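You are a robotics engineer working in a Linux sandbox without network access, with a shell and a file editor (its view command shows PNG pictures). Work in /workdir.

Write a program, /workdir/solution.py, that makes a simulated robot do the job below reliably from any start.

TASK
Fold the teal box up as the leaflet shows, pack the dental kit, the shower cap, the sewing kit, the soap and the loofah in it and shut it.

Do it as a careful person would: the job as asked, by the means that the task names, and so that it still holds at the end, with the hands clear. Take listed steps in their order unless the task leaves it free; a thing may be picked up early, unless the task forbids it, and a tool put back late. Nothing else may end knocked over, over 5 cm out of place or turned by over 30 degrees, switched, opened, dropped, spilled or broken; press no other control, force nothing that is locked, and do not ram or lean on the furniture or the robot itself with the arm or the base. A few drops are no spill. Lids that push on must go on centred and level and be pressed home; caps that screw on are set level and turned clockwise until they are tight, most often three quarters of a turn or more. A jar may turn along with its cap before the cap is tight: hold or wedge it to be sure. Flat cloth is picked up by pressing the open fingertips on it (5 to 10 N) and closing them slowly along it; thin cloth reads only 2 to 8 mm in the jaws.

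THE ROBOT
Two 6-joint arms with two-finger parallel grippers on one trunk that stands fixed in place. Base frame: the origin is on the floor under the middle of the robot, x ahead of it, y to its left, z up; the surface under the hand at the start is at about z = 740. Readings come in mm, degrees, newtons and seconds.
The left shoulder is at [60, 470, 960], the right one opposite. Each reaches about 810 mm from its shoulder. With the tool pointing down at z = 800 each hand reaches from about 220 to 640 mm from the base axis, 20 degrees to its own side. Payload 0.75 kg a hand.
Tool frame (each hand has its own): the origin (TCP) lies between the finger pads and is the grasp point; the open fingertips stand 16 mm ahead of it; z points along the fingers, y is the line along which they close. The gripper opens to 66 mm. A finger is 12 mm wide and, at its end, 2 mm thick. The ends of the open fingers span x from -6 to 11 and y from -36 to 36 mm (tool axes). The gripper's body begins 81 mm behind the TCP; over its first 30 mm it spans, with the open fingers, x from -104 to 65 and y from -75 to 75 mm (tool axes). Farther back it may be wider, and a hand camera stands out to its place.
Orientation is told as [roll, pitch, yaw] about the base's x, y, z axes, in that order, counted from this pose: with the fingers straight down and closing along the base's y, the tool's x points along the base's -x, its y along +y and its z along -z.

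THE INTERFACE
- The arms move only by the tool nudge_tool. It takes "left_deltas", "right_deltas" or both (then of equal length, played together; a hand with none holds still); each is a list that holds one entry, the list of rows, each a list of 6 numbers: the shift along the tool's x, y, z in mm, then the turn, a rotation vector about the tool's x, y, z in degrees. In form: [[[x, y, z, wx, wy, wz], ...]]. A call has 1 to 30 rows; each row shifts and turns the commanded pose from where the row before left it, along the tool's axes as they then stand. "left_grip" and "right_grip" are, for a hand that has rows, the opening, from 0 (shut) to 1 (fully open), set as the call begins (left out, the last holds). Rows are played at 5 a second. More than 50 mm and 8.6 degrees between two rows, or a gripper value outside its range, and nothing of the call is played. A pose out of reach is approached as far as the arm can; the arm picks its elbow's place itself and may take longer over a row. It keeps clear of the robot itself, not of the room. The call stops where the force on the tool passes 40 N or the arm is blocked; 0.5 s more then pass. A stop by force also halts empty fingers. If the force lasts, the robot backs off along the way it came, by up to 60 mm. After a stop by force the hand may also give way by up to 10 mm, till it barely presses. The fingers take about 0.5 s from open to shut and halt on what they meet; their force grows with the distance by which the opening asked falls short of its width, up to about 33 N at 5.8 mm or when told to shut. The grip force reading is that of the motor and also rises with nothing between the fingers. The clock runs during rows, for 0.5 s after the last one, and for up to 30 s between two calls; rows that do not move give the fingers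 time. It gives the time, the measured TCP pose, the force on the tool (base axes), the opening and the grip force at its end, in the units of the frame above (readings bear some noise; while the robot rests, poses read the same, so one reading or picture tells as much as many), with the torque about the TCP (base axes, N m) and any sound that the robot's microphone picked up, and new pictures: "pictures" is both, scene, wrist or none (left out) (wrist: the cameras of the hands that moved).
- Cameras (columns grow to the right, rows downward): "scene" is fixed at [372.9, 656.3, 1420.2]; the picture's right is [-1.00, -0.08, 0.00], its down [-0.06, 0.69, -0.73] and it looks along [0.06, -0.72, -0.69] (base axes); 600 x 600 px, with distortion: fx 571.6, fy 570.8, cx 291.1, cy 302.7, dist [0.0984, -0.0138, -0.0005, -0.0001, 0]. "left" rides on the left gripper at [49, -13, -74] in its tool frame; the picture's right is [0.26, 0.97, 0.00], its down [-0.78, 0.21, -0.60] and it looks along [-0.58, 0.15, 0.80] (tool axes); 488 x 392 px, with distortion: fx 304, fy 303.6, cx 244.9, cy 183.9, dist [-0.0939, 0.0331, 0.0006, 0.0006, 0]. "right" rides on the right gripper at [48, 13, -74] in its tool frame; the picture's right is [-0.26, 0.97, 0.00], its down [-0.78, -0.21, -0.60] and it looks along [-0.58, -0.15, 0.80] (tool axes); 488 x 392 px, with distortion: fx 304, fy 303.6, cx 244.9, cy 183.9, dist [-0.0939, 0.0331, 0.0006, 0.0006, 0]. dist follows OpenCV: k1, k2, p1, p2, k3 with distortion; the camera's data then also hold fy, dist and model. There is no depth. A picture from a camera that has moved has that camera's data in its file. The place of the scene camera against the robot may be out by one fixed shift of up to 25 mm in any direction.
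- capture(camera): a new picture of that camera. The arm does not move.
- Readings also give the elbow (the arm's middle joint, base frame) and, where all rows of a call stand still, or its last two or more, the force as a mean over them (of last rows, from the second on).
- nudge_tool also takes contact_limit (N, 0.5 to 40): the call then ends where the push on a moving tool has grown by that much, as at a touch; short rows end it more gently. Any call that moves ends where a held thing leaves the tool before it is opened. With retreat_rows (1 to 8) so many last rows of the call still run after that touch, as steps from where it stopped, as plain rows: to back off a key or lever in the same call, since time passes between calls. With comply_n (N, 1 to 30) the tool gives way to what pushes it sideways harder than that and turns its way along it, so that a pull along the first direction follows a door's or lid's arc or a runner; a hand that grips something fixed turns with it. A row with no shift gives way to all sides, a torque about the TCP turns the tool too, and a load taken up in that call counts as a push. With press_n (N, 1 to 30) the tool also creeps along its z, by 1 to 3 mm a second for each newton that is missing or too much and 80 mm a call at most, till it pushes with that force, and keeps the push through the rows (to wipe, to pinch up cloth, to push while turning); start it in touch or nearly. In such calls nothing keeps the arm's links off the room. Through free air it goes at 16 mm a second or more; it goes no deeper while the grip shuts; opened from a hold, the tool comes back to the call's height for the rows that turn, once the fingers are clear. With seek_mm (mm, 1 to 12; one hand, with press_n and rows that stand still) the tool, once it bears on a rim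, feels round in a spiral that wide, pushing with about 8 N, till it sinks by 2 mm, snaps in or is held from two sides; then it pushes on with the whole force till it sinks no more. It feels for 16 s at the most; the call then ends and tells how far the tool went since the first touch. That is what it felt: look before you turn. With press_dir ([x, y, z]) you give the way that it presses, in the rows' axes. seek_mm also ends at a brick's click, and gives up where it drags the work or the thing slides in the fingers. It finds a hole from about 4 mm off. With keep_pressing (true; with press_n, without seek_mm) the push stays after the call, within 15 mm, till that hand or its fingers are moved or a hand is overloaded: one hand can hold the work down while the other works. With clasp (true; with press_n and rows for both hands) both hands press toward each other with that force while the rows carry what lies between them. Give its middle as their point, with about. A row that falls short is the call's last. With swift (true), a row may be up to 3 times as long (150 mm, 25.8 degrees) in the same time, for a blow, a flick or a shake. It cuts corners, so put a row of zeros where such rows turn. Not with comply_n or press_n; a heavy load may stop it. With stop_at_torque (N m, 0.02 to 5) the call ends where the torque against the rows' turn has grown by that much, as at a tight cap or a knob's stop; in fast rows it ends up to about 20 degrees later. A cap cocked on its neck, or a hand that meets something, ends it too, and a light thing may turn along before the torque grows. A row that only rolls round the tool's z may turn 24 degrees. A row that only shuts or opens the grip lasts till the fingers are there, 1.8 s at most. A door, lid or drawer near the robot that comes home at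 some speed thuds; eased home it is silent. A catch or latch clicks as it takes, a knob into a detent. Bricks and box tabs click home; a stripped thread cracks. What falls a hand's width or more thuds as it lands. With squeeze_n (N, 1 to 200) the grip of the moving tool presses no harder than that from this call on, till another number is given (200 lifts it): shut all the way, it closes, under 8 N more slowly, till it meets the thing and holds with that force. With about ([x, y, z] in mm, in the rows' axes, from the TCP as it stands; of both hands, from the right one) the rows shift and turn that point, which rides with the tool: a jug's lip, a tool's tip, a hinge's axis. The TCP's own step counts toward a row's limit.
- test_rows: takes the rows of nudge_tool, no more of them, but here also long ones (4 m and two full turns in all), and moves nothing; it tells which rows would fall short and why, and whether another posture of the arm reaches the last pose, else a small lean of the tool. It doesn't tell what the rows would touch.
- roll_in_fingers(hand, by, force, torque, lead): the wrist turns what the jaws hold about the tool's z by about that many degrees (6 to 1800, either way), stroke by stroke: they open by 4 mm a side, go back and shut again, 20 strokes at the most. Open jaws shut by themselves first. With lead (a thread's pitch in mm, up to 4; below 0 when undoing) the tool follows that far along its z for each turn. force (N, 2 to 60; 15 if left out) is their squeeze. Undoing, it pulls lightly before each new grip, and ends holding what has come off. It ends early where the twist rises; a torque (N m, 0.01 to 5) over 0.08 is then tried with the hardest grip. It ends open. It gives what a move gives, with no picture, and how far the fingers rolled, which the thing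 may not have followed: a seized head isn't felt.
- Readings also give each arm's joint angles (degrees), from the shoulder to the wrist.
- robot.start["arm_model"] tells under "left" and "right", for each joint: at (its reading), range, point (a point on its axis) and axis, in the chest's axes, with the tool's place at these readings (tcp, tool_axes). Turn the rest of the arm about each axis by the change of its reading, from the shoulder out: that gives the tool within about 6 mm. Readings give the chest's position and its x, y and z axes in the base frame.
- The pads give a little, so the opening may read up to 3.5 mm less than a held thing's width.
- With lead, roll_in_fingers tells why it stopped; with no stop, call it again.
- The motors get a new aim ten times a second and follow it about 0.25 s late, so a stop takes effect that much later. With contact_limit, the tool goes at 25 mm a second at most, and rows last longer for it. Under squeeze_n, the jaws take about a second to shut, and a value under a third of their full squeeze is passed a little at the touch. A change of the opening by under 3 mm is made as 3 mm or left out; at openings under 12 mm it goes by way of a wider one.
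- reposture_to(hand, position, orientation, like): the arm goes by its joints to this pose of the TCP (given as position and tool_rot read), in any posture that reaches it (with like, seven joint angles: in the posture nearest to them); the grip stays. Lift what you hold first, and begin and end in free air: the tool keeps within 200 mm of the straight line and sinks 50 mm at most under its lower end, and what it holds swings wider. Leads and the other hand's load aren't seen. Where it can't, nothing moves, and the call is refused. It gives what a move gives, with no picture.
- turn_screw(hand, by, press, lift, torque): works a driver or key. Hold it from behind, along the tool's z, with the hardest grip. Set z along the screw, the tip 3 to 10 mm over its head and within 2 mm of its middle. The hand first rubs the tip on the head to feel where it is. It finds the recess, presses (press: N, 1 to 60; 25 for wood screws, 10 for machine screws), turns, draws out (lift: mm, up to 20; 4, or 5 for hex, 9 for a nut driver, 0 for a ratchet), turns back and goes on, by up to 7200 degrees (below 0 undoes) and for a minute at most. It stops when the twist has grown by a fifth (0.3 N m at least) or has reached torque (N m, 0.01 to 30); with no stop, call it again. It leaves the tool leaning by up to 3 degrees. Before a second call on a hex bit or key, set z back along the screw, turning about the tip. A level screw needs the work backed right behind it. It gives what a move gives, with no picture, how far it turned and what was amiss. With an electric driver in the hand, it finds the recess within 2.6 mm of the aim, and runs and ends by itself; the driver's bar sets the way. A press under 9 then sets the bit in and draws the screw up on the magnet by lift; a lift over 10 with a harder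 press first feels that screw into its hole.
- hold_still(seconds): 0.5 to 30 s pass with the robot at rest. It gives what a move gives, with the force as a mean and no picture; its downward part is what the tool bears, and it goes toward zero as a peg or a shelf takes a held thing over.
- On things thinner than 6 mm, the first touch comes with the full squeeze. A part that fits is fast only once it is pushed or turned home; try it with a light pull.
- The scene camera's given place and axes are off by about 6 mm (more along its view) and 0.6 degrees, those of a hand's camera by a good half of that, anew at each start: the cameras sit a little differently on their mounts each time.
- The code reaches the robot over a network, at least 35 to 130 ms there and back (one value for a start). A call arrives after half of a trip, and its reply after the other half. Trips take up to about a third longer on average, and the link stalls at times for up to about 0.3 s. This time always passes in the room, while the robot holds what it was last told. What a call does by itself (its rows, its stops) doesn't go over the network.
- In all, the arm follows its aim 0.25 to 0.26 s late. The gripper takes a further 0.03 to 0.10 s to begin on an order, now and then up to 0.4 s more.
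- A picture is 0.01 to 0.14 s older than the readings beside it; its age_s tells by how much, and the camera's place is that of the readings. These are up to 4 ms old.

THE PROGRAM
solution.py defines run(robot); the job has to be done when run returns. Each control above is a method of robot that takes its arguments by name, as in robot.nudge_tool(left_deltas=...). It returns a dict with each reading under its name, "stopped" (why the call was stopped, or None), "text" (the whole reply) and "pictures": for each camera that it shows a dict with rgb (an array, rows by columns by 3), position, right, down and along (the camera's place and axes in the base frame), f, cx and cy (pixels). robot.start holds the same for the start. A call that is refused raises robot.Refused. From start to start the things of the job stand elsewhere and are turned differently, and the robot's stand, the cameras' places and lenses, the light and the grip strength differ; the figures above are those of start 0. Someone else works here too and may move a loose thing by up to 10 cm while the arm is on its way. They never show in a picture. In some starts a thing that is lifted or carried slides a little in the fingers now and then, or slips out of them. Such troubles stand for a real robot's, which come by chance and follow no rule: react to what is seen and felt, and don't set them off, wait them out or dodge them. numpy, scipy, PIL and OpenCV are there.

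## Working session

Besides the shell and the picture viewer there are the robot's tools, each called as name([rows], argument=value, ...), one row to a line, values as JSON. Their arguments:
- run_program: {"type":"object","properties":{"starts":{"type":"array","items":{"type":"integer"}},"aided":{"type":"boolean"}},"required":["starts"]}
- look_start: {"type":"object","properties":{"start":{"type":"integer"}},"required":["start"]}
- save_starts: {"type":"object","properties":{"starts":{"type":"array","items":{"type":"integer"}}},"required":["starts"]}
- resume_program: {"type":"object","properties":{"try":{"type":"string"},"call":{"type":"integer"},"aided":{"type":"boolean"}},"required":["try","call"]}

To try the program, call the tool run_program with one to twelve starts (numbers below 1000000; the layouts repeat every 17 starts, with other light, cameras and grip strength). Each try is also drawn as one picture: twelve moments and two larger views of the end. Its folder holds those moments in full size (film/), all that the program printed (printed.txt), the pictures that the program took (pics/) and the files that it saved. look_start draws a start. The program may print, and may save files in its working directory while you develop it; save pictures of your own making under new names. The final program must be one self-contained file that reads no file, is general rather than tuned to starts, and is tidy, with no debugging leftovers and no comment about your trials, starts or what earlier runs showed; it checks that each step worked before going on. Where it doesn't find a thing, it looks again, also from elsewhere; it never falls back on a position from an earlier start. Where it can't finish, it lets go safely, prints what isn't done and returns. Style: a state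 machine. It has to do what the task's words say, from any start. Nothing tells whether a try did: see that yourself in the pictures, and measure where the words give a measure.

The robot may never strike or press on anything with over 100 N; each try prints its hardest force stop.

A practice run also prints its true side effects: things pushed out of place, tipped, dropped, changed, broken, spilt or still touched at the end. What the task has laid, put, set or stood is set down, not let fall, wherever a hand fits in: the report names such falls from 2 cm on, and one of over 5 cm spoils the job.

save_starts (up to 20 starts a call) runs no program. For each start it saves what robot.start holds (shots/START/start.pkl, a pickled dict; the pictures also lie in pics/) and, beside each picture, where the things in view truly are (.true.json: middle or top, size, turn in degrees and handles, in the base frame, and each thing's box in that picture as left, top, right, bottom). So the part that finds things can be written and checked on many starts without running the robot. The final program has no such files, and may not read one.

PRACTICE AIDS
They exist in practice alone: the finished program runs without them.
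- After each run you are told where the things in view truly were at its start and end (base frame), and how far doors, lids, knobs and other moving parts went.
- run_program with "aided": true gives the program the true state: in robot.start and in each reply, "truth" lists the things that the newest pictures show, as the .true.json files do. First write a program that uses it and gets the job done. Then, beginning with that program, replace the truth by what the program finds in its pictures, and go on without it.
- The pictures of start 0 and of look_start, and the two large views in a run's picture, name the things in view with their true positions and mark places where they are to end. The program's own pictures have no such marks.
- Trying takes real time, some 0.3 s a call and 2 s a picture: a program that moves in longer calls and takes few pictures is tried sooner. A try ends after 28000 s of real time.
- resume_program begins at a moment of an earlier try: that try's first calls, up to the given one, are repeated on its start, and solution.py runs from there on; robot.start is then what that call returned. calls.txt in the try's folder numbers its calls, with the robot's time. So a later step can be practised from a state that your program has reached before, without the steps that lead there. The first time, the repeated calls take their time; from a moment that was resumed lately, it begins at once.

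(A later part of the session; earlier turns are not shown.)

```bash
cd /workdir && sed -n 371,730p src/p8_job.py
```

```text
        try:
            reached = self.perform(worker, plan.stroke, place, step.press)
            if reached:
                after = BOX.state(after, **{step.name: at_rest(reached)})
        except Failed as trouble:
            print(step.name + ':', trouble)
            self.withdraw(worker)
            after = step.before
        if step.press:
            self.let_go(holder)
        self.box = np.r_[self.box[:4], after[4:]]
        self.look_at_box(plan.stroke.frame[:3, 3], [step.after, step.before] + step.failures)
        if step.achieved(self.box, self.tries['the fold ' + step.name] > 2) and (step.name != 'tabs' or hands.clicks or self.tries['the fold tabs'] > 2):
            self.done.add(step.name)
            if step.name == 'tabs':
                self.box = BOX.state(self.box, **dict.fromkeys(TRAY, 90))
        elif step.name == 'tabs':
            self.done.discard('inner')
        return self.choose

    def pack(self):
        """Takes an item to the box, or to a place from which that can be done."""
        name = self.next_item()
        if not name:
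            hopeful = any(self.within_reach(name) > -np.inf or in_box(self.items[name], self.box, 12) for name in self.unpacked())
            return self.set_out if hopeful and self.tries['moving the box for packing'] < 8 else self.dislodge
        self.attempt('packing the ' + name, 10)
        self.seek(name)
        way = self.find_transfer(name)
        if way and self.pick(name, way):
            self.put(name, way)
            self.seek(name)
            if self.stowed(name):
                self.done.add(name)
        return self.choose

    def dislodge(self):
        """Pushes an item so that it, or one beside it, can be taken more easily; one that is in the box may stay as it is."""
        self.attempt('pushing an item')
        rating = max(map(self.within_reach, self.unpacked()))
        for distance, name, swerve, side in itertools.product((35, 60, 85), self.unpacked(), (0, -20, 20), range(0, 360, 90)):
            shape, state = self.items[name]
            heading, blocks = state[3] + side + swerve, self.blocks(name)
            way = state + np.linspace(5, distance, 6)[:, None] * [cosd(heading), sind(heading), 0, 0, 0]
            swept = np.concatenate([apply(stand(s), outline_points(shape)) for s in way])
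            then = copy.copy(self)
            then.items = {**self.items, name: Item(shape, way[-1])}
            push = (self.floor_at(way[-1, :3], name) == state[2] and self.room.inside(swept).min() > 10 and gap((swept, 0), blocks) > 0
                    and self.room.shove(shape, state, heading, distance, blocks, height=8))
            if push and max(map(then.within_reach, self.unpacked())) > rating + 3:
                self.slide_along(*push, 0, 0)
                self.items = then.items
                self.seek(name)
                return self.choose
        inside = {name for name in self.unpacked() if in_box(self.items[name], self.box, 12)}
        if inside:
            self.done, self.excused = self.done | inside, self.excused | inside
            return self.choose
        return self.fetch_board if self.board_waits in (None, {'shut'}) else self.put_board_back

    def inspect(self):
        """Looks whether all items are still in the box before it is shut."""
        views = self.tour(self.box[:3], self.blocks(), {}, steep=True) + self.hands.capture('scene')
        self.watch_box(views)
        astray = {name for name in ITEMS if self.watch_item(name, views, 120) and not self.stowed(name)}
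        self.done = self.done - astray if astray else self.done | {'inspection'}
        return self.choose

    def next_item(self):
        """The long item if it can be packed; else, of those that need no new grip, the one with the fewest slots to choose from."""
        ways = {}
        for name in self.unpacked():
            way = self.find_transfer(name)
            if way and is_long(ITEMS[name]):
                return name
            if way:
                ways[name] = (not way.direct, self.ease(name, stand(self.box)[None])[0])
        return min(ways, key=ways.get, default=None)

    def within_reach(self, name):
        """The rating of the best grip on an item."""
        shape, state = self.items[name]
        return picks(self.room, shape, self.item_blocks(name), stand(state)).max()

    def ease(self, name, places):
        spots = self.stopovers(name)
        return slot_share(self.room, self.items[name], self.item_blocks(name), spots[spots[:, 2, 3] > TABLE + 7][::3],
                          BOX.state(unplaced(self.box), tilt=0), places)

    def find_transfer(self, name):
        item, others = self.items[name], self.item_blocks(name)
        reserved = [(stand(self.box) @ shift(*LONG_SLOTS[0]), np.array([75., 24, 60]))
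                    for other in self.unpacked() if other != name and is_long(ITEMS[other])]
        goals, costs = berths(item, self.box, others + reserved, bool(reserved))
        if self.piling or not len(goals):
            goals, costs = map(np.concatenate, zip((goals, costs), piles(item, self.box, others, reserved)))
        return transfer(self.room, item, BOX.blocks(self.box, ['base']) + others, goals,
                        varied(costs, self.tries['packing the ' + name] // 3), self.stopovers(name))

    def pick(self, name, way):
        """Lifts an item; tells whether it was still where it had been seen."""
        hands, hand, arm = self.hands, way.hand, self.hands.arm[way.hand]
        shape, state = self.items[name]
        wide = min(OPEN, way.width + PICK_PLAY)
        self.approach({hand: shift(z=60) @ stand(state) @ way.grip}, {hand: wide}, (way.goal @ way.grip)[None])
        if not self.watch_item(name, hands.capture(hand), 120) or norm((self.items[name].state - state)[[0, 1, 3]]) > 10:
            self.tries['doubting the ' + name] += 1
            if self.tries['doubting the ' + name] % 2:
                return False
            self.items[name] = Item(shape, state)
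        pose = stand(self.items[name].state) @ way.grip
        hands.go(hand, shift(z=28) @ pose, mm=9)
        arm.trim()
        hands.go(hand, pose, mm=8)
        if arm.error()[2] > 6:
            raise Failed('a finger stands on the ' + name)
        hands.stay(hand, 6, grip=0, squeeze_n=ITEM_SQUEEZE)
        if not -13 < arm.width - way.width < 5:
            raise Failed('the ' + name + ' is not between the jaws')
        arm.opening = way.width
        points = apply(inv(way.grip), outline_points(shape)[::2])
        hands.cargo[hand] = np.c_[points, np.full(len(points), 10)]
        hands.go(hand, shift(z=45) @ pose, mm=12)
        return True

    def put(self, name, way):
        """Carries the held item to its goal or, failing that, back to where it was, and sets it down."""
        hands, hand = self.hands, way.hand
        shape, state = self.items[name]
        for goal in (way.goal, way.goal, stand(state)):
            pose = goal @ way.grip
            with contextlib.suppress(Blocked):
                if any(hands.cross({hand: shift(z=70) @ pose}, self.blocks(name), {}, wanted) for wanted in LEEWAYS):
                    if goal is not way.goal or not way.direct or self.check_box(hands.capture(hand, 'scene')):
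                        break
            if not hands.laden(hand):
                break
        else:
            raise Failed('no free way for the ' + name)
        if not hands.laden(hand):
            self.items[name] = Item(shape, np.r_[hands.arm[hand].pose()[:2, 3], TABLE, state[3:]])
            raise Failed('the ' + name + ' has slipped out')
        self.items[name] = Item(shape, np.r_[goal[:3, 3], atand(goal[1, 0], goal[0, 0]), 0])
        hands.go(hand, shift(z=28) @ pose, mm=9)
        hands.arm[hand].trim()
        hands.go(hand, shift(z=-1) @ pose, mm=6)
        hands.stay(hand, 3, grip=way.width + PUT_PLAY)
        hands.cargo[hand] = np.zeros((0, 4))
        hands.go(hand, shift(z=20) @ pose, shift(z=75) @ pose, mm=15)

    def seek(self, name):
        """Looks for an item where it was last, then from other places and ever farther round."""
        been = {}
        for radius in (120, 200, 400, 600):
            last = self.items[name].state[:3]
            boxed = BOX.bears(self.box, last)
            views = self.tour(last if radius < 300 else (last + self.box[:3]) / 2, self.blocks(), been, steep=boxed) + self.hands.capture('scene')
            if boxed:
                self.watch_box(views)
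            elif not self.check_box(views):
                self.look_at_box()
            if self.watch_item(name, views, radius):
                return self.refresh_room()
        raise Hopeless('the ' + name + ' is not to be seen')

    def stopovers(self, name):
        """Free places for an item on the table and on the board."""
        outline = outline_points(self.items[name].shape)
        table = places_of(grid(range(240, 600, 35), range(-400, 500, 35), range(0, 180, 30)))
        table = table[(gap((apply(table, outline), 0), self.blocks(name) + [DECK]) > 25) & (self.room.inside(apply(table, outline)).min(1) > 5)]
        board = places_of(grid(range(-60, 61, 20), range(-90, 91, 30), range(0, 180, 30)))
        board = stand(self.board) @ shift(z=BOARD.thick - TABLE) @ board[(abs(apply(board, outline)[..., :2]) < BOARD.size[:2] / 2 + 8).all((1, 2))]
        return np.r_[table, board[gap((apply(board, outline), 0), self.item_blocks(name) + BOX.blocks(self.box)) > 12]]

    def finish(self):
        self.hands.travel({h: self.hands.rest(h, self.blocks()) for h in HANDS}, self.blocks())
        print('The box is folded, packed and shut.')

    def recover(self, trouble):
        """Gets the hands clear after a failure, and looks again."""
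        print('Trouble:', trouble)
        self.tries['recovering'] += 1
        for hand in sorted(HANDS, key=lambda h: -self.hands.arm[h].pose()[2, 3]):
            self.withdraw(hand)
        if isinstance(trouble, Hopeless) or self.tries['recovering'] > 30:
            left = [name for name in sum(STAGES, []) + list(ITEMS) + ['shut'] if name not in self.done]
            print('Not done:', ', '.join(left + ['putting the board back'] * (self.board_waits is not None)))
            return None
        return self.review if self.room else self.survey

    def review(self):
        self.look_at_box(rivals=rockings(self.box))
        if self.board_waits is not None:
            self.look_at_board(self.board[:2])
        return self.choose

    # -------------------------------------------------------------- handiwork

    def approach(self, goals, grips, work):
        """Takes hands to their goals; a hand without one gets out of the way of the other's work."""
        for hand, other in OTHER.items():
            if other not in goals:
                poses = np.r_[work, [goals[hand]]]
                if apart(arm_balls(hand, poses), arm_balls(other, self.hands.arm[other].aim)).min() < 90:
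                    goals = {**goals, other: self.hands.rest(other, self.blocks())}
        self.hands.travel(goals, self.blocks(), {h: grips[h] for h in grips if h in goals})

    def hold_down(self, hand, pose, press, tolerance):
        """Sets the shut fingers down, anew if they land too far to the box's front or back, and presses."""
        hands, arm = self.hands, self.hands.arm[hand]
        hands.go(hand, shift(z=9) @ pose, mm=8)
        arm.trim()
        hands.go(hand, pose, mm=8)
        for _ in range(4):
            if abs(arm.error() @ stand(self.box)[:3, 1]) > tolerance:
                arm.bias[:2] -= .7 * arm.error()[:2]
                hands.go(hand, shift(z=24) @ pose, pose, mm=8)
        hands.stay(hand, 3, load=(0, 0, -press, *MID))

    def perform(self, hand, stroke, place, press):
        """Plays a stroke while the other hand presses and pushes back; gives the angle that it gauged."""
        hands, other = self.hands, OTHER[hand]
        arm, frame, flip = hands.arm[hand], place @ stroke.frame, rot('z', stroke.flip)
        hold, goal, bias, reached = hands.arm[other].aim, arm.aim, arm.bias.copy(), None
        share, clicks = .45 if slippery(hold) else self.step.share, hands.clicks
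        for m in stroke.moves:
            force, point = frame[:3, :3] @ m.force, apply(flip, m.point)
            goals = [frame @ M @ flip for M in m.poses] or [goal]
            goal = goals[-1]
            for _ in range(4):
                if press:
                    press = max(press - max(hands.arm[other].force - 29, 0), 4)
                try:
                    if press and not hands.arm[other].load[2]:
                        hands.go(other, hold, least=2, load=(0, 0, -press, *MID))
                    path = [arm.aim]
                    for M in goals:
                        path += line(path[-1], M, m.mm, 8 if m.mm > 20 else 4, m.rows)
                    paths, loads = {hand: path[1:]}, {hand: (*force, *point)}
                    if press:
                        paths[other], loads[other] = [hold] * len(paths[hand]), (*-share * force[:2], -press, *MID)
                    if goals:
                        hands.move(paths, loads, {hand: m.grip}, squeeze_n=CARD_SQUEEZE if m.grip == 0 else None)
                    if m.duty != 'click' or hands.clicks > clicks:
                        break
                except Blocked as stop:
                    if 'left the tool' in str(stop) or other + ' hand' in str(stop):
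                        goals, press = [goal], press and press - 4 * ('force' in str(stop))
                    elif m.force[2] < -8:
                        goals = []
                    else:
                        raise
            u, _, w = apply(inv(frame) @ arm.pose(), point)
            off = (apply(arm.pose(), point) - apply(goal, point)) @ frame[:3, :3]
            if m.duty == 'feel':
                if abs(off[2]) > 6:
                    raise Failed('the table is not where it should be')
                frame = frame @ shift(z=off[2])
            elif m.duty == 'aim':
                arm.trim()
                bias = arm.bias.copy()
            elif m.duty == 'edge' and off[0] < -4:
                raise Failed('the finger has missed the edge')
            elif m.duty in ('squeeze', 'sunk') and (off[0] > 12 or hands.arm[other].error()[2] < -8):
                self.tries[SLIPPED] += 1
                raise Failed(SLIPPED)
            elif m.duty == 'squeeze':
                arm.trim()
            elif m.duty == 'sunk' and off[2] > 8:
                raise Failed('the flap stands on the wall')
            elif m.duty == 'stay low':
                arm.bias[2] -= np.clip(off[2] - .5, 0, 5)
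            elif m.duty == 'rise':
                arm.bias = bias
            elif m.duty in GRIPPED and not .8 < arm.width < GRIPPED[m.duty]:
                raise Failed('the card is not between the jaws')
            elif m.duty == 'gauge':
                reached = atand(w - 1.5, u) % 360 + 2
            elif m.duty == 'release':
                self.let_go(other)
                press = 0
        return reached

    def let_go(self, hand):
        """Lifts a hand that presses on something."""
        arm = self.hands.arm[hand]
        if apply(arm.aim, MID)[2] < TABLE + WALL_TOP + 15:
            self.hands.stay(hand, 2, load=NO_LOAD)
            backs = shift(z=np.array([-45, -32, -20, -8]) * (apply(arm.aim, MID)[2] > TABLE + WALL_TOP - 15))
            paths = shift(z=np.array([8, 65])) @ arm.aim @ backs[:, None]
            path = paths[np.argmax(np.minimum(reach(hand, paths, arm.offsets).min(1), ENOUGH))]
            self.hands.go(hand, shift(z=8) @ arm.aim, *path, mm=20, least=0)

    def withdraw(self, hand):
        """Sets down what a hand holds, opens it a little and lifts it clear, whatever it was doing."""
        arm = self.hands.arm[hand]
        if self.hands.laden(hand):
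            height = apply(arm.pose(), self.hands.cargo[hand][:, :3])[:, 2].min() - TABLE - 12
            with contextlib.suppress(Blocked):
                self.hands.go(hand, shift(z=-height) @ arm.pose(), mm=6, contact_limit=20)
        try:
            self.hands.go(hand, arm.pose(), least=3, load=NO_LOAD, grip=min(OPEN, arm.width + 14))
            self.hands.cargo[hand] = np.zeros((0, 4))
            rise = np.clip(TABLE + 130 - arm.aim[2, 3], 20, 110)
            ways = grid((0, -.4, .4), (0, -.4, .4), (1, .6))[:, None] * np.linspace(0, rise, 6)[1:, None]
            paths = shift(*np.moveaxis(ways, -1, 0)) @ arm.aim
            room = self.hands.room(hand, paths, [], self.hands.arm[OTHER[hand]].pose(), 0).min(1)
            self.hands.go(hand, paths[np.argmax(np.minimum(room, 4)), -1], mm=15)
            self.hands.settle(hand)
        except Blocked as stop:
            print('The', hand, 'hand is held up:', stop)

    def pinch_along(self, hand, path, states):
        """Pinches a wall of the box at the first pose, takes it along the others through these states and lets go."""
        hands = self.hands
        self.approach({hand: path[0] @ shift(z=-55)}, {hand: 36}, path)
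        if not self.check_box(hands.capture(hand, 'scene')):
            raise Failed('the box has moved')
        hands.go(hand, path[0], mm=12)
        hands.stay(hand, 3, grip=0, squeeze_n=CARD_SQUEEZE)
        if not .8 < hands.arm[hand].width < 12:
            raise Failed('the wall is not between the jaws')
        try:
            hands.go(hand, *shift(z=2) @ path[1:], path[-1], mm=20, deg=5)
        finally:
            state = states[np.argmin([norm(untwist(inv(M) @ hands.arm[hand].pose())) for M in path])]
            self.place_box(min(rockings(state), key=lambda form: abs(form[4] - state[4])))
        hands.stay(hand, 2, grip=30)
        hands.go(hand, path[-1] @ shift(z=-60))

    def slide_along(self, hand, path, press, push):
        """Sets the shut fingers down at the first pose, and takes them along the others with these forces."""
        hands, arm = self.hands, self.hands.arm[hand]
        way = (path[-1] - path[0])[:3, 3] / norm((path[-1] - path[0])[:3, 3])
        self.approach({hand: shift(z=55) @ path[0]}, {hand: 0}, path)
        hands.go(hand, shift(z=30) @ path[0], mm=9)
        arm.trim()
        hands.go(hand, path[0], mm=7)
        hands.stay(hand, 3, load=(0, 0, -press, *MID))
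        if arm.error()[2] > 5:
            raise Failed('the fingers stand on something')
        for _ in range(3):
            ahead = path[np.argmin(norm(path[:-1, :3, 3] - arm.aim[:3, 3])) + 1:]
            with contextlib.suppress(Blocked):
                hands.go(hand, ahead[0], mm=6, load=(*push * way[:2], -press, *MID))
                hands.go(hand, *ahead, mm=10)
                arm.bias[:2] -= np.clip(arm.error() @ way, -15, 0) * way[:2]
                hands.stay(hand, 3)
                break
        arm.bias = np.zeros(3)
        hands.go(hand, arm.pose(), least=3, load=(0, 0, -press, *MID))
        self.let_go(hand)


def run(robot):
    Job(robot).run()
```

```bash
cd /workdir && cat src/p6_plan.py
```

```text
# ------------------------------------------------------------------ planning

SIDES = ['right', 'left']
EARS = [f'{side}_{end}_ear' for end in ('front', 'back') for side in SIDES]
TRAY = SIDES + EARS + ['front', 'top', 'inner']
LID_PARTS = ['right_wing', 'left_wing', 'flap']
STAGES = [SIDES, EARS, ['front'], ['inner'], ['tabs'], ['back'], LID_PARTS]
WALL_TOP, STANDING = 54.1, 65
ENOUGH, AMPLE = 12, 20

Stroke = namedtuple('Stroke', 'frame moves flip cost')
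Plan = namedtuple('Plan', 'score margin hand stroke hold')


def varied(costs, failures):
    """Costs shaken up after failures, so that another choice is made."""
    return costs + np.random.default_rng(failures).uniform(0, 6 * min(failures, 2), costs.shape)


def poses_of(stroke):
    return stroke.frame @ np.array([M for m in stroke.moves for M in m.poses]) @ rot('z', stroke.flip)


def pressing(spots, tilts):
    """Poses in which the shut fingers stand on these spots, with the spot and the tilt of each."""
    turns = np.r_[grid([0], [0], range(0, 360, 90)), grid(range(0, 360, 45), tilts, range(0, 360, 90))]
    heading, tilt, spin = np.tile(turns, (len(spots), 1)).T
    spots = np.repeat(spots, len(turns), 0)
    return shift(*spots.T) @ shift(z=5 * sind(tilt)) @ rot('z', heading) @ rot('y', tilt) @ rot('z', spin) @ shift(z=TIP) @ DOWN, spots, tilt


def snagging(poses):
    """Whether fingers in these poses lie so flat that their thin ends would catch in the card."""
    return abs(poses[..., 2, 1]) > .6


def slippery(poses):
    """Whether fingers that stand in these poses touch with their smooth flank instead of their pads."""
    return poses[..., 2, 0] < -.4


def places_of(rows):
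    """The frames of footprints at rows of x, y and yaw."""
    return shift(rows[..., 0], rows[..., 1], TABLE) @ rot('z', rows[..., 2])


def tipping(state, tilt):
    """The states of the box while it is rocked about its back crease to this tilt."""
    return [BOX.state(state, tilt=t) for t in np.linspace(state[4], tilt, int(np.ceil(abs(tilt - state[4]) / 4)) + 1)]


def wall_grips(state):
    """Poses that pinch a standing wall of the box, in the frame of its base, each with a cost."""
    walls = [(side, 0, state[BOX.index(side)]) for side in SIDES if state[BOX.index(side)] > STANDING]
    if state[BOX.index('top')] > 80:
        walls.append(('front', -3.4, 90))
    level = BOX.state(unplaced(state), tilt=0)
    grips = [(BOX.crease(level, wall) @ rot('y', 90 - angle) @ pad(u, v, 30, roll=roll, point=MID) @ rot('z', flip),
              abs(v) / 25 + abs(roll) / 10 + 5 * (wall == 'front'))
             for wall, u, angle in walls for v, roll, flip in grid((-45, 0, 45), range(-45, 46, 15), (0, 180))]
    lid = BOX.blocks(level, TRAY + ['base'])
    return [(pose, cost) for pose, cost in grips if gap(placed(hand_balls(36), pose @ shift(z=np.array([0, -30, -60]))), lid).min() > 3]


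class Step:
    """One fold of the box in this state: the strokes that make it, and where the other hand may hold the box down.

    All is given in the frame of the box's footprint.
    """

    def __init__(self, name, state):
        self.name = name
        self.before = BOX.state(unplaced(state), tilt=state[BOX.index('back')] * (name in LID_PARTS + ['back']))
        self.strokes, self.spots, self.press, self.tilts = [], None, 0, (20, 35, 50)
        self.swept, self.failures, self.share, self.tolerance = [], [], .8, 6
        kind = ('side' if name in SIDES else 'ear' if name in EARS else 'lid_part' if name in LID_PARTS else name)
        self.after = BOX.state(self.before, **getattr(self, 'design_' + kind)())
        self.states = [self.before, *self.swept, self.after]
        self.keys = np.array([P[np.linspace(0, len(P) - 1, 14).round().astype(int)] for P in map(poses_of, self.strokes)])
        self.cost = np.array([[s.cost] for s in self.strokes], float)
        self.pair = 99 + 0 * self.cost
        if self.press:
            self.choose_holds()

    def vary(self, failures, slips):
        """Has what has failed tried in another way, and a hand that has slipped off the front wall stand farther in."""
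        self.cost = varied(self.cost, failures)
        if self.name == 'shut':
            self.holds = shift(y=min(slips, 3)) @ self.holds

    def angle(self, part):
        return self.before[BOX.index(part)]

    def achieved(self, state, lenient):
        """Whether the box in this state shows the fold."""
        def angle(*parts):
            return sum(state[BOX.index(part)] for part in parts)

        if self.name in ('inner', 'tabs'):
            return angle('front') > 78 and angle('top', 'inner') > 160
        if self.name == 'shut':
            return angle('back', 'lid') > 174 and angle('flap') > 80
        least = {'front': 12, 'back': 24, 'flap': 40}.get(self.name, 85.5 if self.name in SIDES and not lenient else 80)
        return angle(self.name) > least and (self.name != 'front' or angle('top', 'inner') > 48)

    def add(self, frame, moves, cost=0):
        self.strokes += [Stroke(frame, moves, flip, cost) for flip in (0, 180)]

    def sweep(self, part, passed, failed):
        self.swept += [BOX.state(self.before, **{part: a}) for a in passed]
        self.failures += [BOX.state(self.before, **{part: a}) for a in failed]

    def design_side(self):
        crease = BOX.crease(self.before, self.name)
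        for v, s, lean in itertools.product((-58, 0, 58), (1, -1), (7, 22)):
            self.add(crease @ shift(y=v - 6 * s), bend(51.5, 42, self.angle(self.name), 166, 15, s, lean), abs(v) / 30 + lean / 5)
        self.spots, self.press = grid(range(-60, 61, 30), (-110, -60, -30, 0, 30, 60, 110), [3]), 22
        self.sweep(self.name, (45, 125, 165), range(0, 80, 12))
        return {self.name: 88, self.name + '_front_ear': -36, self.name + '_back_ear': -36}

    def design_ear(self):
        x, y = BOX.hinges[BOX.names.index(self.name)][:2, 3]
        turn = np.sign(x * y)
        for tilt in (0, 12):
            self.add(shift(x, y) @ rot('z', 0 if x > 0 else 180), twist_ear(self.angle(self.name), turn, tilt), tilt / 6)
        self.spots, self.press = grid((-75, -35, 0, 35, 75), (-178, -155, -115, -55, -20, 20, 55, 115, 160, 200), [3]), 15
        self.sweep(self.name, (30, 160), range(-40, 60, 15))
        return {self.name: 90}

    def design_front(self):
        for v, s in itertools.product((-12, 0, 12), (1, -1)):
            moves = raise_front(self.angle('front'), self.angle('top') + self.angle('inner'), s)
            self.add(BOX.crease(self.before, 'front') @ shift(y=v - 6 * s), moves, abs(v) / 8)
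        self.spots, self.press = grid(range(-60, 61, 20), (0, 20, 40, 55), [3]), 20
        self.swept = [BOX.state(self.before, front=60, top=45, inner=20)]
        self.failures = [BOX.state(self.before, front=f, top=t, inner=t) for f in (0, 25) for t in (0, 12, 25, 40) if f + t < 65]
        return dict(front=29, top=45, inner=20)

    def design_inner(self):
        for v, roll in itertools.product((-10, 0, 10), (-12, 0, 12)):
            self.add(BOX.crease(self.before, 'front') @ shift(y=v), roll_over(self.angle('front'), roll), abs(v) / 6 + abs(roll) / 4)
        self.spots, self.press = grid(range(-60, 61, 20), (15, 35, 55), [3]), 16
        self.swept = [BOX.state(self.before, front=88, top=45, inner=20)]
        self.failures = [BOX.state(self.before, front=f, top=t, inner=t) for f in (20, 45, 65, 80) for t in (33, 52, 70)]
        return dict(dict.fromkeys(TRAY, 90), top=82, inner=97)

    def design_tabs(self):
        for v, roll in itertools.product((-20, 0, 20), (-20, 0, 20)):
            self.add(BOX.crease(self.before, 'front') @ shift(y=v), press_home(v, roll), abs(v) / 10 + abs(roll) / 4)
        self.failures = [BOX.state(self.before, front=f, top=50, inner=55) for f in (45, 60, 80)]
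        return dict.fromkeys(TRAY, 90)

    def design_back(self):
        def tipped(*angles):
            return [BOX.state(self.before, back=a, tilt=a) for a in angles]

        crease = BOX.crease(tipped(0)[0], 'back')
        for v, lean, roll in itertools.product((-35, 0, 35), (15, 40), (-25, 0, 25)):
            self.add(crease @ shift(y=v), tip_up(max(0, self.angle('back')), lean, roll), abs(v) / 20 + abs(roll) / 8 + lean / 20)
        self.spots, self.press, self.tilts = grid((-18, 0, 18), (108, 116), [3]), 20, (35, 50)
        self.swept, self.failures = tipped(25, 70, 92), tipped(0, 12, 24, 48) + [BOX.state(self.before, back=45, tilt=0)]
        return dict(back=36, tilt=36)

    def design_lid_part(self):
        self.before[BOX.index('lid')] = 0
        top, offsets = (105, (-45, 0, 45)) if self.name == 'flap' else (172, (-20, 0, 20))
        for v, s, lean in itertools.product(offsets, (1, -1), (7, 22)):
            self.add(BOX.crease(self.before, self.name) @ shift(y=v), bend(43.3, 32, self.angle(self.name), top, 9, s, lean), abs(v) / 30 + lean / 5)
        self.spots, self.press = grid(range(-60, 61, 30), (195, 220, 250, 275) + (110, 160) * (self.name != 'flap'), [3]), 20
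        self.sweep(self.name, (45, 90, top), range(0, int(at_rest(top)) - 10, 12))
        return {self.name: at_rest(top)}

    def design_shut(self):
        for v, roll in itertools.product((-45, -15, 15, 45), (-24, -12, 0, 12, 24)):
            moves = shut_lid(self.angle('back'), self.angle('lid'), roll)
            self.add(BOX.crease(self.before, 'back') @ shift(y=v), moves, abs(v) / 30 + abs(roll) / 5)
        self.spots, self.press, self.tilts = grid(range(-45, 46, 15), [-78.5], [WALL_TOP]), 18, (50, 62)
        self.share, self.tolerance = .45, 1.3
        self.swept = [BOX.state(self.before, back=90, lid=a, flap=f) for a, f in ((0, 58), (30, 58), (56, 58), (66, 90), (80, 90))]
        self.failures = [BOX.state(self.before, back=b, lid=a, flap=90 if a + b > 160 else 58) for b in (47, 70, 88) for a in range(0, 85, 10)]
        if self.angle('back') + self.angle('lid') > 160:
            self.before[BOX.index('flap')] = 90
        return dict(back=90, lid=90, flap=90, right_wing=92, left_wing=92)

    def within_reach(self, places):
        """A quick test of places for the box: whether the wrists could be near enough to the shoulders."""
        def near(hand, poses):
            wrists = poses[..., :3, 3] - HAND * poses[..., :3, 2]
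            shoulders = np.einsum('nji,nj->ni', places[:, :3, :3], SHOULDER[hand] - places[:, :3, 3])
            return np.any([(norm(shoulders[:, None] - w) < 592).all(1) for w in wrists], 0)

        return np.any([near(hand, self.keys) & (near(other, self.holds[::3, None]) if self.press else True) for hand, other in OTHER.items()], 0)

    def choose_holds(self):
        """Keeps the poses of the holding hand that are clear of the card and of the working hand."""
        holds, spots, tilt = pressing(self.spots, self.tilts)
        balls = hand_balls(0)
        card = [block for s in self.states[:-1] for block in BOX.blocks(s)]
        clear = gap(placed(balls[balls[:, 2] < 0], holds), card + [(shift(z=-500), TABLE_TOP[1])]) >= 3
        clear &= ~snagging(holds)
        holds, spots, tilt = holds[clear], spots[clear], tilt[clear]
        hull, radii = placed(HULL, holds)
        pair = np.array([np.min([apart(placed(HULL, M), (hull, radii)) for M in keys[::2]], 0) for keys in self.keys])
        offside = np.array([abs(apply(inv(s.frame), spots)[:, 1]) for s in self.strokes]) * (self.name not in EARS)
        pair[offside > (62 if self.name == 'shut' else 90)] = -99
        used = pair.max(0) >= ENOUGH
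        self.holds, self.spots, self.pair = holds[used], spots[used], pair[:, used]
        self.cost = self.cost + (tilt / 7 + offside / 8 + 10 * slippery(holds))[:, used]


class Chart:
    """The places to which the box in this state can slide, as rows of x, y and yaw, with the ways there."""

    def __init__(self, room, state):
        self.room, self.state, self.walled = room, state, max(state[BOX.index(side)] for side in SIDES) > STANDING
        here = state[[0, 1, 3]]
        cells = grid(range(-30, 31), range(-45, 46), range(-30, 31) if self.walled else [0])
        rows = here + cells * [16, 16, 6]
        reached = np.min([norm(rows[:, :2] - at[:2]) for at in SHOULDER.values()], 0) < 760
        cells = cells[reached & (rows[:, 0] > min(230, here[0] - 1)) & (abs(rows[:, 1] - 60) < max(330, abs(here[1] - 60) + 1)) | ~cells.any(1)]
        cells = cells[np.argsort(norm(cells), kind='stable')]
        clear = room.fits(state, places_of(here + cells * [16, 16, 6]))
        free = clear >= min(6, clear[0] - 2)
        self.rows = here + cells[free] * [16, 16, 6]
        i, j = cKDTree(cells[free]).query_pairs(1.8, output_type='ndarray').T
        lengths = norm((self.rows[i] - self.rows[j]) * [1, 1, 2]) * (1 + 6 / np.clip(clear[free][j], 2, 30))
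        graph = csr_matrix((lengths, (i, j)), shape=(len(self.rows),) * 2)
        self.far, self.before = csgraph.dijkstra(graph, False, 0, return_predecessors=True)

    def way(self, k):
        """The states of the box along a smooth way to a place."""
        way = [k]
        while way[-1]:
            way.append(self.before[way[-1]])
        way = self.rows[way[::-1]]
        for _ in range(30 * (len(way) > 2)):
            smooth = (way[:-2] + way[1:-1] + way[2:]) / 3
            ok = self.room.fits(self.state, places_of(smooth)) >= np.minimum(self.room.fits(self.state, places_of(way[1:-1])), 16)
            way[1:-1][ok] = smooth[ok]
        return [BOX.state(self.state, x=x, y=y, yaw=yaw) for x, y, yaw in way]


class Room:
    """The table with what stands on it; tells where the box may lie and how the hands can work on it."""

    def __init__(self, desk, leaflet, offsets):
        self.desk, self.board, self.offsets = stand(desk), [], offsets
        behind = walls(self.desk, {0: DESK[0] - 10, 90: DESK[1] - 10, -90: DESK[1] - 10})
        self.fixtures = leaflet_blocks(stand(leaflet), 10) + [wall for wall in behind if gap((np.array([*SHOULDER.values()]), 600), [wall]) < 0]

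    def inside(self, points):
        """How far points lie within the table's edges."""
        return (DESK - abs(apply(inv(self.desk), points)[..., :2])).min(-1)

    def fits(self, state, places):
        """The room (mm) around the box in this state when its footprint is at these places."""
        if len(places) > 2000:
            return np.concatenate([self.fits(state, part) for part in np.array_split(places, len(places) // 1000)])
        rim = BOX.rim_points(BOX.frames(unplaced(state)))[::7]
        raised = rim[rim[:, 2] > 12]
        room = gap((apply(places, rim), 0), self.fixtures + self.board + [COLUMN])
        if len(raised):
            room = np.minimum(room, gap((apply(places, raised), 0), [DECK]))
        middle = (0, 200 if state[4] > 20 else 0, 0)
        return np.minimum(room, self.inside(apply(places, [middle])[..., 0, :]) - 50)

    def free(self, hand, poses, opening=OPEN, board=True, sunk=0):
        """The room left to a hand at work, which keeps off the board too unless it works there."""
        room = reach(hand, poses, self.offsets[hand], sunk)
        near = room > 0
        balls = arm_balls(hand, poses[near], hand_balls(opening))
        room[near] = np.minimum(room[near], gap(balls, self.fixtures + self.board * board) + 4)
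        return room

    def plan(self, step, place, least=ENOUGH, thorough=True):
        """The best way to do a step with the box at this place, if there is one."""
        keys, plans = place @ step.keys, []
        tips = apply(keys, [OUTER, INNER])
        footed = np.where(tips[..., 2] < TABLE + 6, self.inside(tips) - 15, 99).min((1, 2))
        for hand, other in OTHER.items():
            margin = np.minimum(np.minimum(self.free(hand, keys).min(1) * unbroken(hand, keys), footed)[:, None], step.pair)
            if step.press:
                margin[:, (margin.max(0) < least) | (self.inside(apply(place, step.spots)) < 25)] = -99
                used = margin.max(0) >= least
                margin[:, used] = np.minimum(margin[:, used], self.free(other, place @ step.holds[used], 0, sunk=12))
            score = np.where(margin < least, -np.inf, np.minimum(margin, 28) - step.cost)
            for k in np.argsort(-score, axis=None)[:30 if thorough else 1]:
                i, j = np.unravel_index(k, score.shape)
                if score[i, j] == -np.inf:
                    break
                hold, m = step.holds[j] if step.press else None, min(margin[i, j], 28)
                if step.press and thorough:
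                    m = min(m, apart(arm_balls(hand, keys[i]), arm_balls(other, place @ hold)).min())
                if m >= least:
                    plans.append(Plan(m - step.cost[i, j], m, hand, step.strokes[i], hold))
        return max(plans, key=lambda p: p.score, default=None)

    def roomy(self, states, chart):
        """The numbers of the places on a chart where these states of the box fit, shuffled, each with a value."""
        places = places_of(chart.rows)
        clear = np.where(np.isfinite(chart.far), 30., 0)
        for s in states:
            ok = clear >= ENOUGH
            clear[ok] = np.minimum(clear[ok], self.fits(s, places[ok]))
        fitting = np.random.default_rng(0).permutation(np.flatnonzero(clear >= ENOUGH))
        return fitting, (clear / 3 - chart.far / 35)[fitting]

    def workplaces(self, step, chart):
        """Values and numbers of places on a chart where a step can be done."""
        places, rated = places_of(chart.rows), []
        fitting, values = self.roomy(step.states[::-1], chart)
        near = step.within_reach(places[fitting])
        for k, value in zip(fitting[near][:2000], values[near]):
            plan = len(rated) < 120 and self.plan(step, places[k], AMPLE - 4, False)
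            if plan:
                rated.append((value + 2 * plan.score, k))
        return [(value, k) for value, k in sorted(rated, reverse=True)[:60] if self.plan(step, places[k], AMPLE - 4)]

    def ranked(self, rated, steps, chart):
        """The numbers of rated places, the best first: those where as many of these steps as may be can follow."""
        def worth(value, k):
            plans = (self.suits(step, places_of(chart.rows[k]), AMPLE - 4, False) for step in steps)
            return value + sum(6 + plan.score / 3 for plan in itertools.takewhile(bool, plans))

        return [k for _, k in sorted(rated, key=lambda pair: -worth(*pair))]

    def suits(self, step, place, least=ENOUGH, thorough=True):
        """Like plan, where the box also has room for the step."""
        if min(self.fits(s, place[None])[0] for s in step.states) >= least - 8:
            return self.plan(step, place, least, thorough)

    def best_hand(self, paths, costs, opening, board=True):
        """The hand and the number of the path that it can follow best, if there is any."""
        margins = np.array([self.free(hand, paths, opening, board).min(1) * unbroken(hand, paths) for hand in HANDS])
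        score = np.where(margins >= ENOUGH, np.minimum(margins, 28) - costs, -np.inf)
        h, k = np.unravel_index(score.argmax(), score.shape)
        return (HANDS[h], k) if score[h, k] > -np.inf else None

    def legs(self, states):
        """Hands with their paths that pinch a wall and take the box through these states, and the states along each."""
        if not wall_grips(states[0]):
            return None
        grips, costs = map(np.array, zip(*wall_grips(states[0])))
        paths = np.array([BOX.frames(s)[0] for s in states]) @ grips[:, None]
        legs, first = [], 0
        while first < len(states) - 1:
            margins = np.array([self.free(hand, paths[:, first:], 36) for hand in HANDS])
            jumps = np.array([abs(np.diff(ik(hand, paths[:, first:]), axis=1)).max(-1) > 60 for hand in HANDS])
            margins = np.minimum.accumulate(np.where(np.insert(jumps, 0, False, -1), 0, margins), -1)
            steady = [s[4] in (states[0][4], states[-1][4]) for s in states[first:]]
            ends = np.flatnonzero((margins >= ENOUGH + 2).any((0, 1)) & steady)
            if not ends.any() or len(legs) == 4:
                return None
            h, k = np.unravel_index(np.argmax(np.minimum(margins[..., ends[-1]], 28) - costs - 99 * (margins[..., ends[-1]] < ENOUGH)), margins.shape[:2])
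            legs.append((HANDS[h], paths[k, first:first + ends[-1] + 1], states[first:first + ends[-1] + 1]))
            first += ends[-1]
        return legs

    def slide(self, spots, way, blocks, gripping):
        """A hand and its path that set the shut fingers on one of the spots, clear of the blocks, and take them along a way."""
        poses, spots, tilt = pressing(spots, (15, 30, 42, 52))
        if max(reach(hand, shift(*way[[0, -1]].T) @ poses[:, None], self.offsets[hand]).min(1).max() for hand in HANDS) < ENOUGH:
            return None
        clear = np.min([gap(placed(hand_balls(0), shift(z=z) @ poses), blocks) for z in (0, 15, 30)], 0)
        usable = (clear > 3) & (gap(placed(hand_balls(0)[1:7], poses), [TABLE_TOP]) > 0) & ~((slippery(poses) | snagging(poses)) & gripping)
        cost = tilt / 6 + norm(spots - spots.mean(0)) / 25 - np.minimum(clear, 18)
        paths = shift(*way.T) @ poses[usable, None]
        best = usable.any() and self.best_hand(paths[:, ::max(1, len(way) // 4)], cost[usable], 0, False)
        return (best[0], paths[best[1]]) if best else None

    def shove(self, shape, state, heading, distance, blocks, turn=0, slack=0, height=0):
        """A hand and its path that push a cuboid by its side: in line with its middle, or so far aside that it turns as wanted."""
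        way, aside = apply(rot('z', heading), [(1, 0, 0), (0, -1, 0)])
        normals = apply(rot('z', state[3]), [(1, 0, 0), (0, 1, 0), (-1, 0, 0), (0, -1, 0)])
        k = np.argmax(normals @ way / np.tile(shape.size[:2], 2))
        slant = normals[k] @ way
        if slant < cosd(29):
            return None
        gain = np.degrees(np.expm1(distance / 170) / 100)
        for off in [np.clip(turn / gain, -25, 25), 0] + [off for off in (-22, 22, -45, 45) if abs(off * gain - turn) < slack]:
            spot = state[:3] + [0, 0, height] + off * aside - way * (shape.size[k % 2] / 2 + 16 + off * aside @ normals[k]) / slant
            push = self.slide(spot[None], np.linspace(0, distance + 11 / slant, 9)[:, None] * way, blocks + shape.blocks(state), False)
            if push:
                return push
```

```bash
cd /workdir && cat ed.py; grep -rh "out of reach" runs/*/out.txt runs/*/calls.txt 2>/dev/null | cut -c1-420 | sort | uniq | shuf -n 8 --random-source=prog.py; grep -n "ear" src/p2_shapes.py | head; grep -n "^def \|^class \|^[A-Z_, ]* = " src/p1_geometry.py
```

```text
import glob
def path(f): return glob.glob('/workdir/src/%s_*.py' % f)[0] if len(f) == 2 else '/workdir/' + f
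def sub(f, *pairs):
    f = path(f); s = open(f).read()
    for a, b in zip(pairs[::2], pairs[1::2]):
        assert s.count(a) == 1, (f, s.count(a), a[:70])
        s = s.replace(a, b)
    open(f, 'w').write(s)
def block(f, start, end, new):
    f = path(f); s = open(f).read(); assert s.count(start) == 1, (f, s.count(start), start)
    i = s.index(start); j = s.index(end, i + 1) if end else len(s)
    open(f, 'w').write(s[:i] + new + s[j:])
Trouble: the shower cap is out of reach
   >> left hand out of reach, approached as far as the arm can: row 1 (row 1: joint 2 at its end (1 is at the shoulder); short by 4.0 mm and 2.0 degrees)
   >> left hand out of reach, approached as far as the arm can: row 1 (row 1: joint 2 at its end (1 is at the shoulder); short by 5.0 mm and 3.0 degrees)
   >> left hand out of reach, approached as far as the arm can: row 1 (row 1: the arm would meet the other arm; short by 22.0 mm and 0.0 degrees)
   !! None ['left hand out of reach, approached as far as the arm can: row 1 (row 1: joint 2 at its end (1 is at the shoulder); short by 9.0 mm and 3.0 degrees)']
   >> left hand out of reach, approached as far as the arm can: row 2 (row 2: joint 2 at its end (1 is at the shoulder); short by 19.0 mm and 7.0 degrees)
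   >> left hand out of reach, approached as far as the arm can: row 28 (row 28: the arm would meet the robot's body; short by 21.0 mm and 0.0 degrees)
   >> right hand out of reach, approached as far as the arm can: row 3 (row 3: the arm would meet the robot's body; short by 3.0 mm and 0.0 degrees)
58:    def bears(self, state, point):
141:            parts[f'{name}_{end}_ear'] = (name, (101.5 * s, 83 * e, 90 * e), [(x * s, y * e) for x, y in outline])
155:            if name not in locked and abs(state[BOX.index(name.split('_')[0] if 'ear' in name else name)]) > 5}
17:TABLE = 740.0
18:HANDS = ('left', 'right')
19:OTHER = {'left': 'right', 'right': 'left'}
22:class Failed(Exception):
26:class Hopeless(Failed):
30:class Blocked(Failed):
39:def sind(a):
43:def cosd(a):
47:def atand(y, x):
51:def wrap(a):
55:def norm(v):
59:def grid(*axes):
63:def rot(axis, deg):
66:    M = np.zeros(np.shape(deg) + (4, 4)) + np.eye(4)
73:def shift(x=0., y=0., z=0.):
75:    M = np.zeros(np.broadcast(x, y, z).shape + (4, 4)) + np.eye(4)
80:def rigid(position, axes):
81:    M = shift(*position)
86:def twist(v):
91:def untwist(M):
95:def apply(M, points):
100:def line(A, B, mm=25., deg=6., least=1):
107:def gap(balls, blocks):
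120:SHOULDER = {'left': np.array([60., 470, 960]), 'right': np.array([60., -470, 960])}
121:UPPER_ARM, FOREARM, HAND, ELBOW_SET = 305.9, 300.0, 199.7, 11.3
122:TIP, OPEN = 16.0, 66.0
123:DOWN = np.diag([-1., 1., -1., 1.])
124:DECK = (shift(-328, 0, 336), np.array([500., 1000, 500]))
125:COLUMN = (shift(z=500), np.array([80., 80, 500]))
126:BODY = [DECK] + [(shift(*at[:2], 900), np.array([110., 110, 250])) for at in SHOULDER.values()]
127:TABLE_TOP = (shift(z=TABLE - 500), np.array([2000., 2000, 500]))
130:def mirrored(balls, middle):
135:HULL = mirrored([[0, 35, 3, 11], [15, 55, -13, 0], [24, 56, -45, 5], [-25, 55, -39, 3], [27, 69, -77, 0], [-17, 69, -74, 5],
140:def hand_balls(opening):
148:def placed(balls, M):
152:def solve(hand, M):
163:    X, Z = c * out - s * M[..., 2, :3], s * out + c * M[..., 2, :3]
168:def ik(hand, M):
172:def links(hand, q):
182:def fk(hand, q):
186:def arm_balls(hand, M, balls=HULL):
195:def reach(hand, M, offsets, sunk=0):
210:def unbroken(hand, paths):
215:def apart(first, second):
```

```bash
cd /workdir && cat devjob.py; cat dev_solution.py; cat flow.sh brief.sh bg.sh
```

```text
"""Development wrapper round the job: logs truth against estimates, saves and resumes."""
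import sys, time, pickle, json, os, traceback
import prog, rec
from prog import *
CFG = json.load(open('/workdir/cfg.json'))
NAMES = {'front': 'front wall', 'top': 'wall top', 'inner': 'inner wall', 'back': 'back wall', 'right': 'right side', 'left': 'left side'}
def short(n): return ''.join(w[0] for w in n.split('_')) if '_' in n else n[:2] if n != 'left' and n != 'right' else n[0].upper()
def tname(n, truth):
    k = NAMES.get(n, n.replace('_', ' '))
    return k if k in truth else next((t for t in truth if t.endswith(k.split()[-1]) and t.startswith(k.split()[0]) or t == 'lid ' + k), k)
class Stop(Exception): pass
class Dev(Job):
    def __init__(s, r):
        s.r = r; s.troubles = 0
        if r.start.get('time', 1) > 0:
            d = min((pickle.load(open('/workdir/runs/%s.pkl' % f, 'rb')) for f in CFG['resume']), key=lambda d: sum(norm(np.subtract(t['centre'], d['truth'].get(n, t)['centre'])) for n, t in r.now.items() if 'centre' in t)); r.calls = d.pop('calls'); r.truth = d.pop('truth'); s.__dict__.update(d)
            s.hands.robot = r; s.state = getattr(s, CFG.get('state', 'choose')); s.tries = Counter()
            s.items = {n: Item(ITEMS[n], st) for n, st in s.items.items()}
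            exec(CFG.get('patch', ''))
        else: super().__init__(r)
        move = s.hands.move
        def logged(paths, loads={}, grips={}, **o):
            try: return move(paths, loads, grips, **o)
            except Blocked as b: print('      STOP', b); raise
            finally: s.show(paths)
        s.hands.move = logged
    def angles(s, now=True):
        T = s.r.now if now else s.r.truth
        return ' '.join('%s=%.0f' % (short(n), T[tname(n, T)]['now']) for n in BOX.names[1:] if abs(T.get(tname(n, T), {}).get('now', 0)) > 1.5)
    def show(s, paths):
        F = stand(s.box) if s.box is not None else np.eye(4); out = []
        if getattr(s, 'frame', None) is not None: F = F @ s.frame
        for h in paths:
            a = s.hands.arm[h]; R = s.hands.readings
            out.append('%s%s e%s F%s g%.0f' % (h[0].upper(), np.round(apply(inv(F) @ a.pose(), MID)).astype(int), np.round(a.error() @ F[:3, :3]).astype(int), np.round(np.array(R[h + '_wrist_force']) @ F[:3, :3]).astype(int), a.width))
        b = s.r.now.get('teal box'); heard = [l for l in s.hands.readings['text'].split('\n') if 'heard' in l]
        print('     ', s.r.calls, ' '.join(' '.join(out).split()).replace('[ ', '['), b and '%d,%d,%d/%d/%d' % (*b['centre'], b['yaw'], b['tilt']), s.angles(), *heard)
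    def watch_box(s, views, rivals=()):
        s.r.seen.append((s.r.calls, len(views), s.box.copy(), list(rivals), 'look')); old = s.box; ok = super().watch_box(views, rivals); d = norm((s.box - old)[[0, 1, 3]] * [1, 1, 3]); b = s.r.truth.get('teal box'); T = s.r.truth
        if b: print('   see', s.r.calls, 'box', s.box[[0, 1, 3, 4]], 'err', s.box[:2] - b['centre'][:2], '%.1f' % wrap(s.box[3] - b['yaw']), 'tilt', b['tilt'], 'moved %.0f' % d,
                    ' '.join('%s=%.0f/%.0f' % (short(n), s.box[BOX.index(n)], t) for n in BOX.names[1:] for t in [T.get(tname(n, T), {}).get('now', 0)] if max(abs(t), abs(s.box[BOX.index(n)])) > 2.5))
        if not ok: print('BOX NOT SEEN')
        return ok
    def check_box(s, views):
        s.r.seen.append((s.r.calls, len(views), s.box.copy(), [], 'check')); ok = super().check_box(views)
        if not ok: print('the box seems moved')
        return ok
    def watch_item(s, name, views, radius):
        ok = super().watch_item(name, views, radius); t = s.r.truth.get(name); st = s.items[name].state
        print('   see', s.r.calls, name, ok, st[:4], t and ('err', st[:2] - t['centre'][:2], round((st[3] - t['yaw'] + 90) % 180 - 90, 1), t['centre'][2], t['tilt']))
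        return ok
    def look_at_board(s, expected):
        super().look_at_board(expected); t = s.r.truth.get('sundries board')
        print('   see', s.r.calls, 'board', s.board[:4], t and ('err', s.board[:2] - t['centre'][:2], round((s.board[3] - t['yaw'] + 90) % 180 - 90, 1)))
    def perform(s, hand, stroke, place, press):
        s.frame = stroke.frame
        try: return super().perform(hand, stroke, place, press)
        finally: s.frame = None
    def save(s):
        d = {k: v for k, v in s.__dict__.items() if k not in ('r', 'state', 'step', 'plan', 'troubles')}
        h = s.hands; keep = h.robot, h.__dict__.pop('move'), h.views, h.readings; h.robot, h.views, h.readings = None, [], dict(h.readings, pictures={})
        d.update(calls=s.r.calls, truth=s.r.truth, items={n: i.state for n, i in s.items.items()})
        pickle.dump(d, open('job%d.pkl' % s.r.calls, 'wb')); h.robot, h.move, h.views, h.readings = keep
    def run(s):
        t0 = time.time()
        while s.state:
            n = s.state.__name__
            if n in ('choose', 'pack'): s.save()
            if n not in ('choose', 'prepare'):
                p = s.plan if n == 'fold' else None
                print('==', s.r.calls, 't%.0f' % s.hands.readings['time'], 'real%.0f' % (time.time() - t0), n, *((s.step.name, p.hand, 'margin %.0f' % p.margin) if p else ()))
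            if set(CFG.get('until', ['never'])) <= s.done or time.time() - t0 > CFG.get('real', 1e9): break
            try: s.state = s.state()
            except Failed as trouble:
                s.troubles += 1; s.state = s.recover(trouble)
            if s.troubles > CFG.get('troubles', 99) or max(v for k, v in [*s.tries.items(), ('fold', 0)] if 'fold' in k) > CFG.get('folds', 99): break
        print('== end', s.r.calls, 't%.0f' % s.hands.readings['time'], 'real%.0f' % (time.time() - t0), sorted(s.done))
def run(robot):
    r = rec.Rec(robot); out = sys.stdout; sys.stdout = open('out.txt', 'w', buffering=1)
    try: Dev(r).run()
    except Exception: traceback.print_exc(file=sys.stdout)
    finally: r.dump(); sys.stdout = out
import os, sys
os.environ['OMP_NUM_THREADS'] = os.environ['OPENBLAS_NUM_THREADS'] = '1'
sys.path.insert(0, '/workdir')
from devjob import run
#!/bin/bash
# flow.sh NNN : one paragraph for each start of a run
for d in /workdir/runs/$1*; do echo "## $(basename $d)"; grep -v -E '^      [0-9]|^   see|^      STOP' $d/out.txt | sed -E 's/^== ([0-9]+) t[0-9]+ real[0-9]+ (fold )?/\1:/; s/ (left|right) margin /(\1 /; s/\((l|r)[a-z]+ ([0-9]+)/(\1\2)/; s/ \(the readings are.*//; s/; the commanded pose.*//; s/the force on the tool passed its limit at/F/; s/right_/r/g; s/left_/l/g; s/front_ear/fe/g; s/back_ear/be/g; s/move_box/mv/; s/^Not done.*/GAVE UP/' | cut -c1-160 | tr '\n' ' '; echo; done
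#!/bin/bash
# brief.sh run : states, troubles and the last sighting of each state
grep -v '^      [0-9]' /workdir/runs/$1/out.txt | sed -e 's/np.float64//g; s/array//g; s/  */ /g' | awk '/^ see [0-9]+ box/{last=$0; next} {if(last!="")print last; last=""; print} END{if(last!="")print last}' | cut -c1-${2:-200}
#!/bin/bash
# bg.sh layouts... : dream in the background (2 at a time) from a frozen copy; results in /workdir/dream.txt
mkdir -p /tmp/dr && cp /workdir/{prog,dream,fake,world}.py /workdir/layouts.pkl /tmp/dr/ && cd /tmp/dr || exit 1
export OMP_NUM_THREADS=1 OPENBLAS_NUM_THREADS=1
echo "$@" | tr ' ' '\n' | nohup nice -n 19 xargs -P ${P:-2} -n 1 python3 dream.py > /workdir/dream.txt 2>&1 &
[ -n "$WAIT" ] && wait && cat /workdir/dream.txt
```

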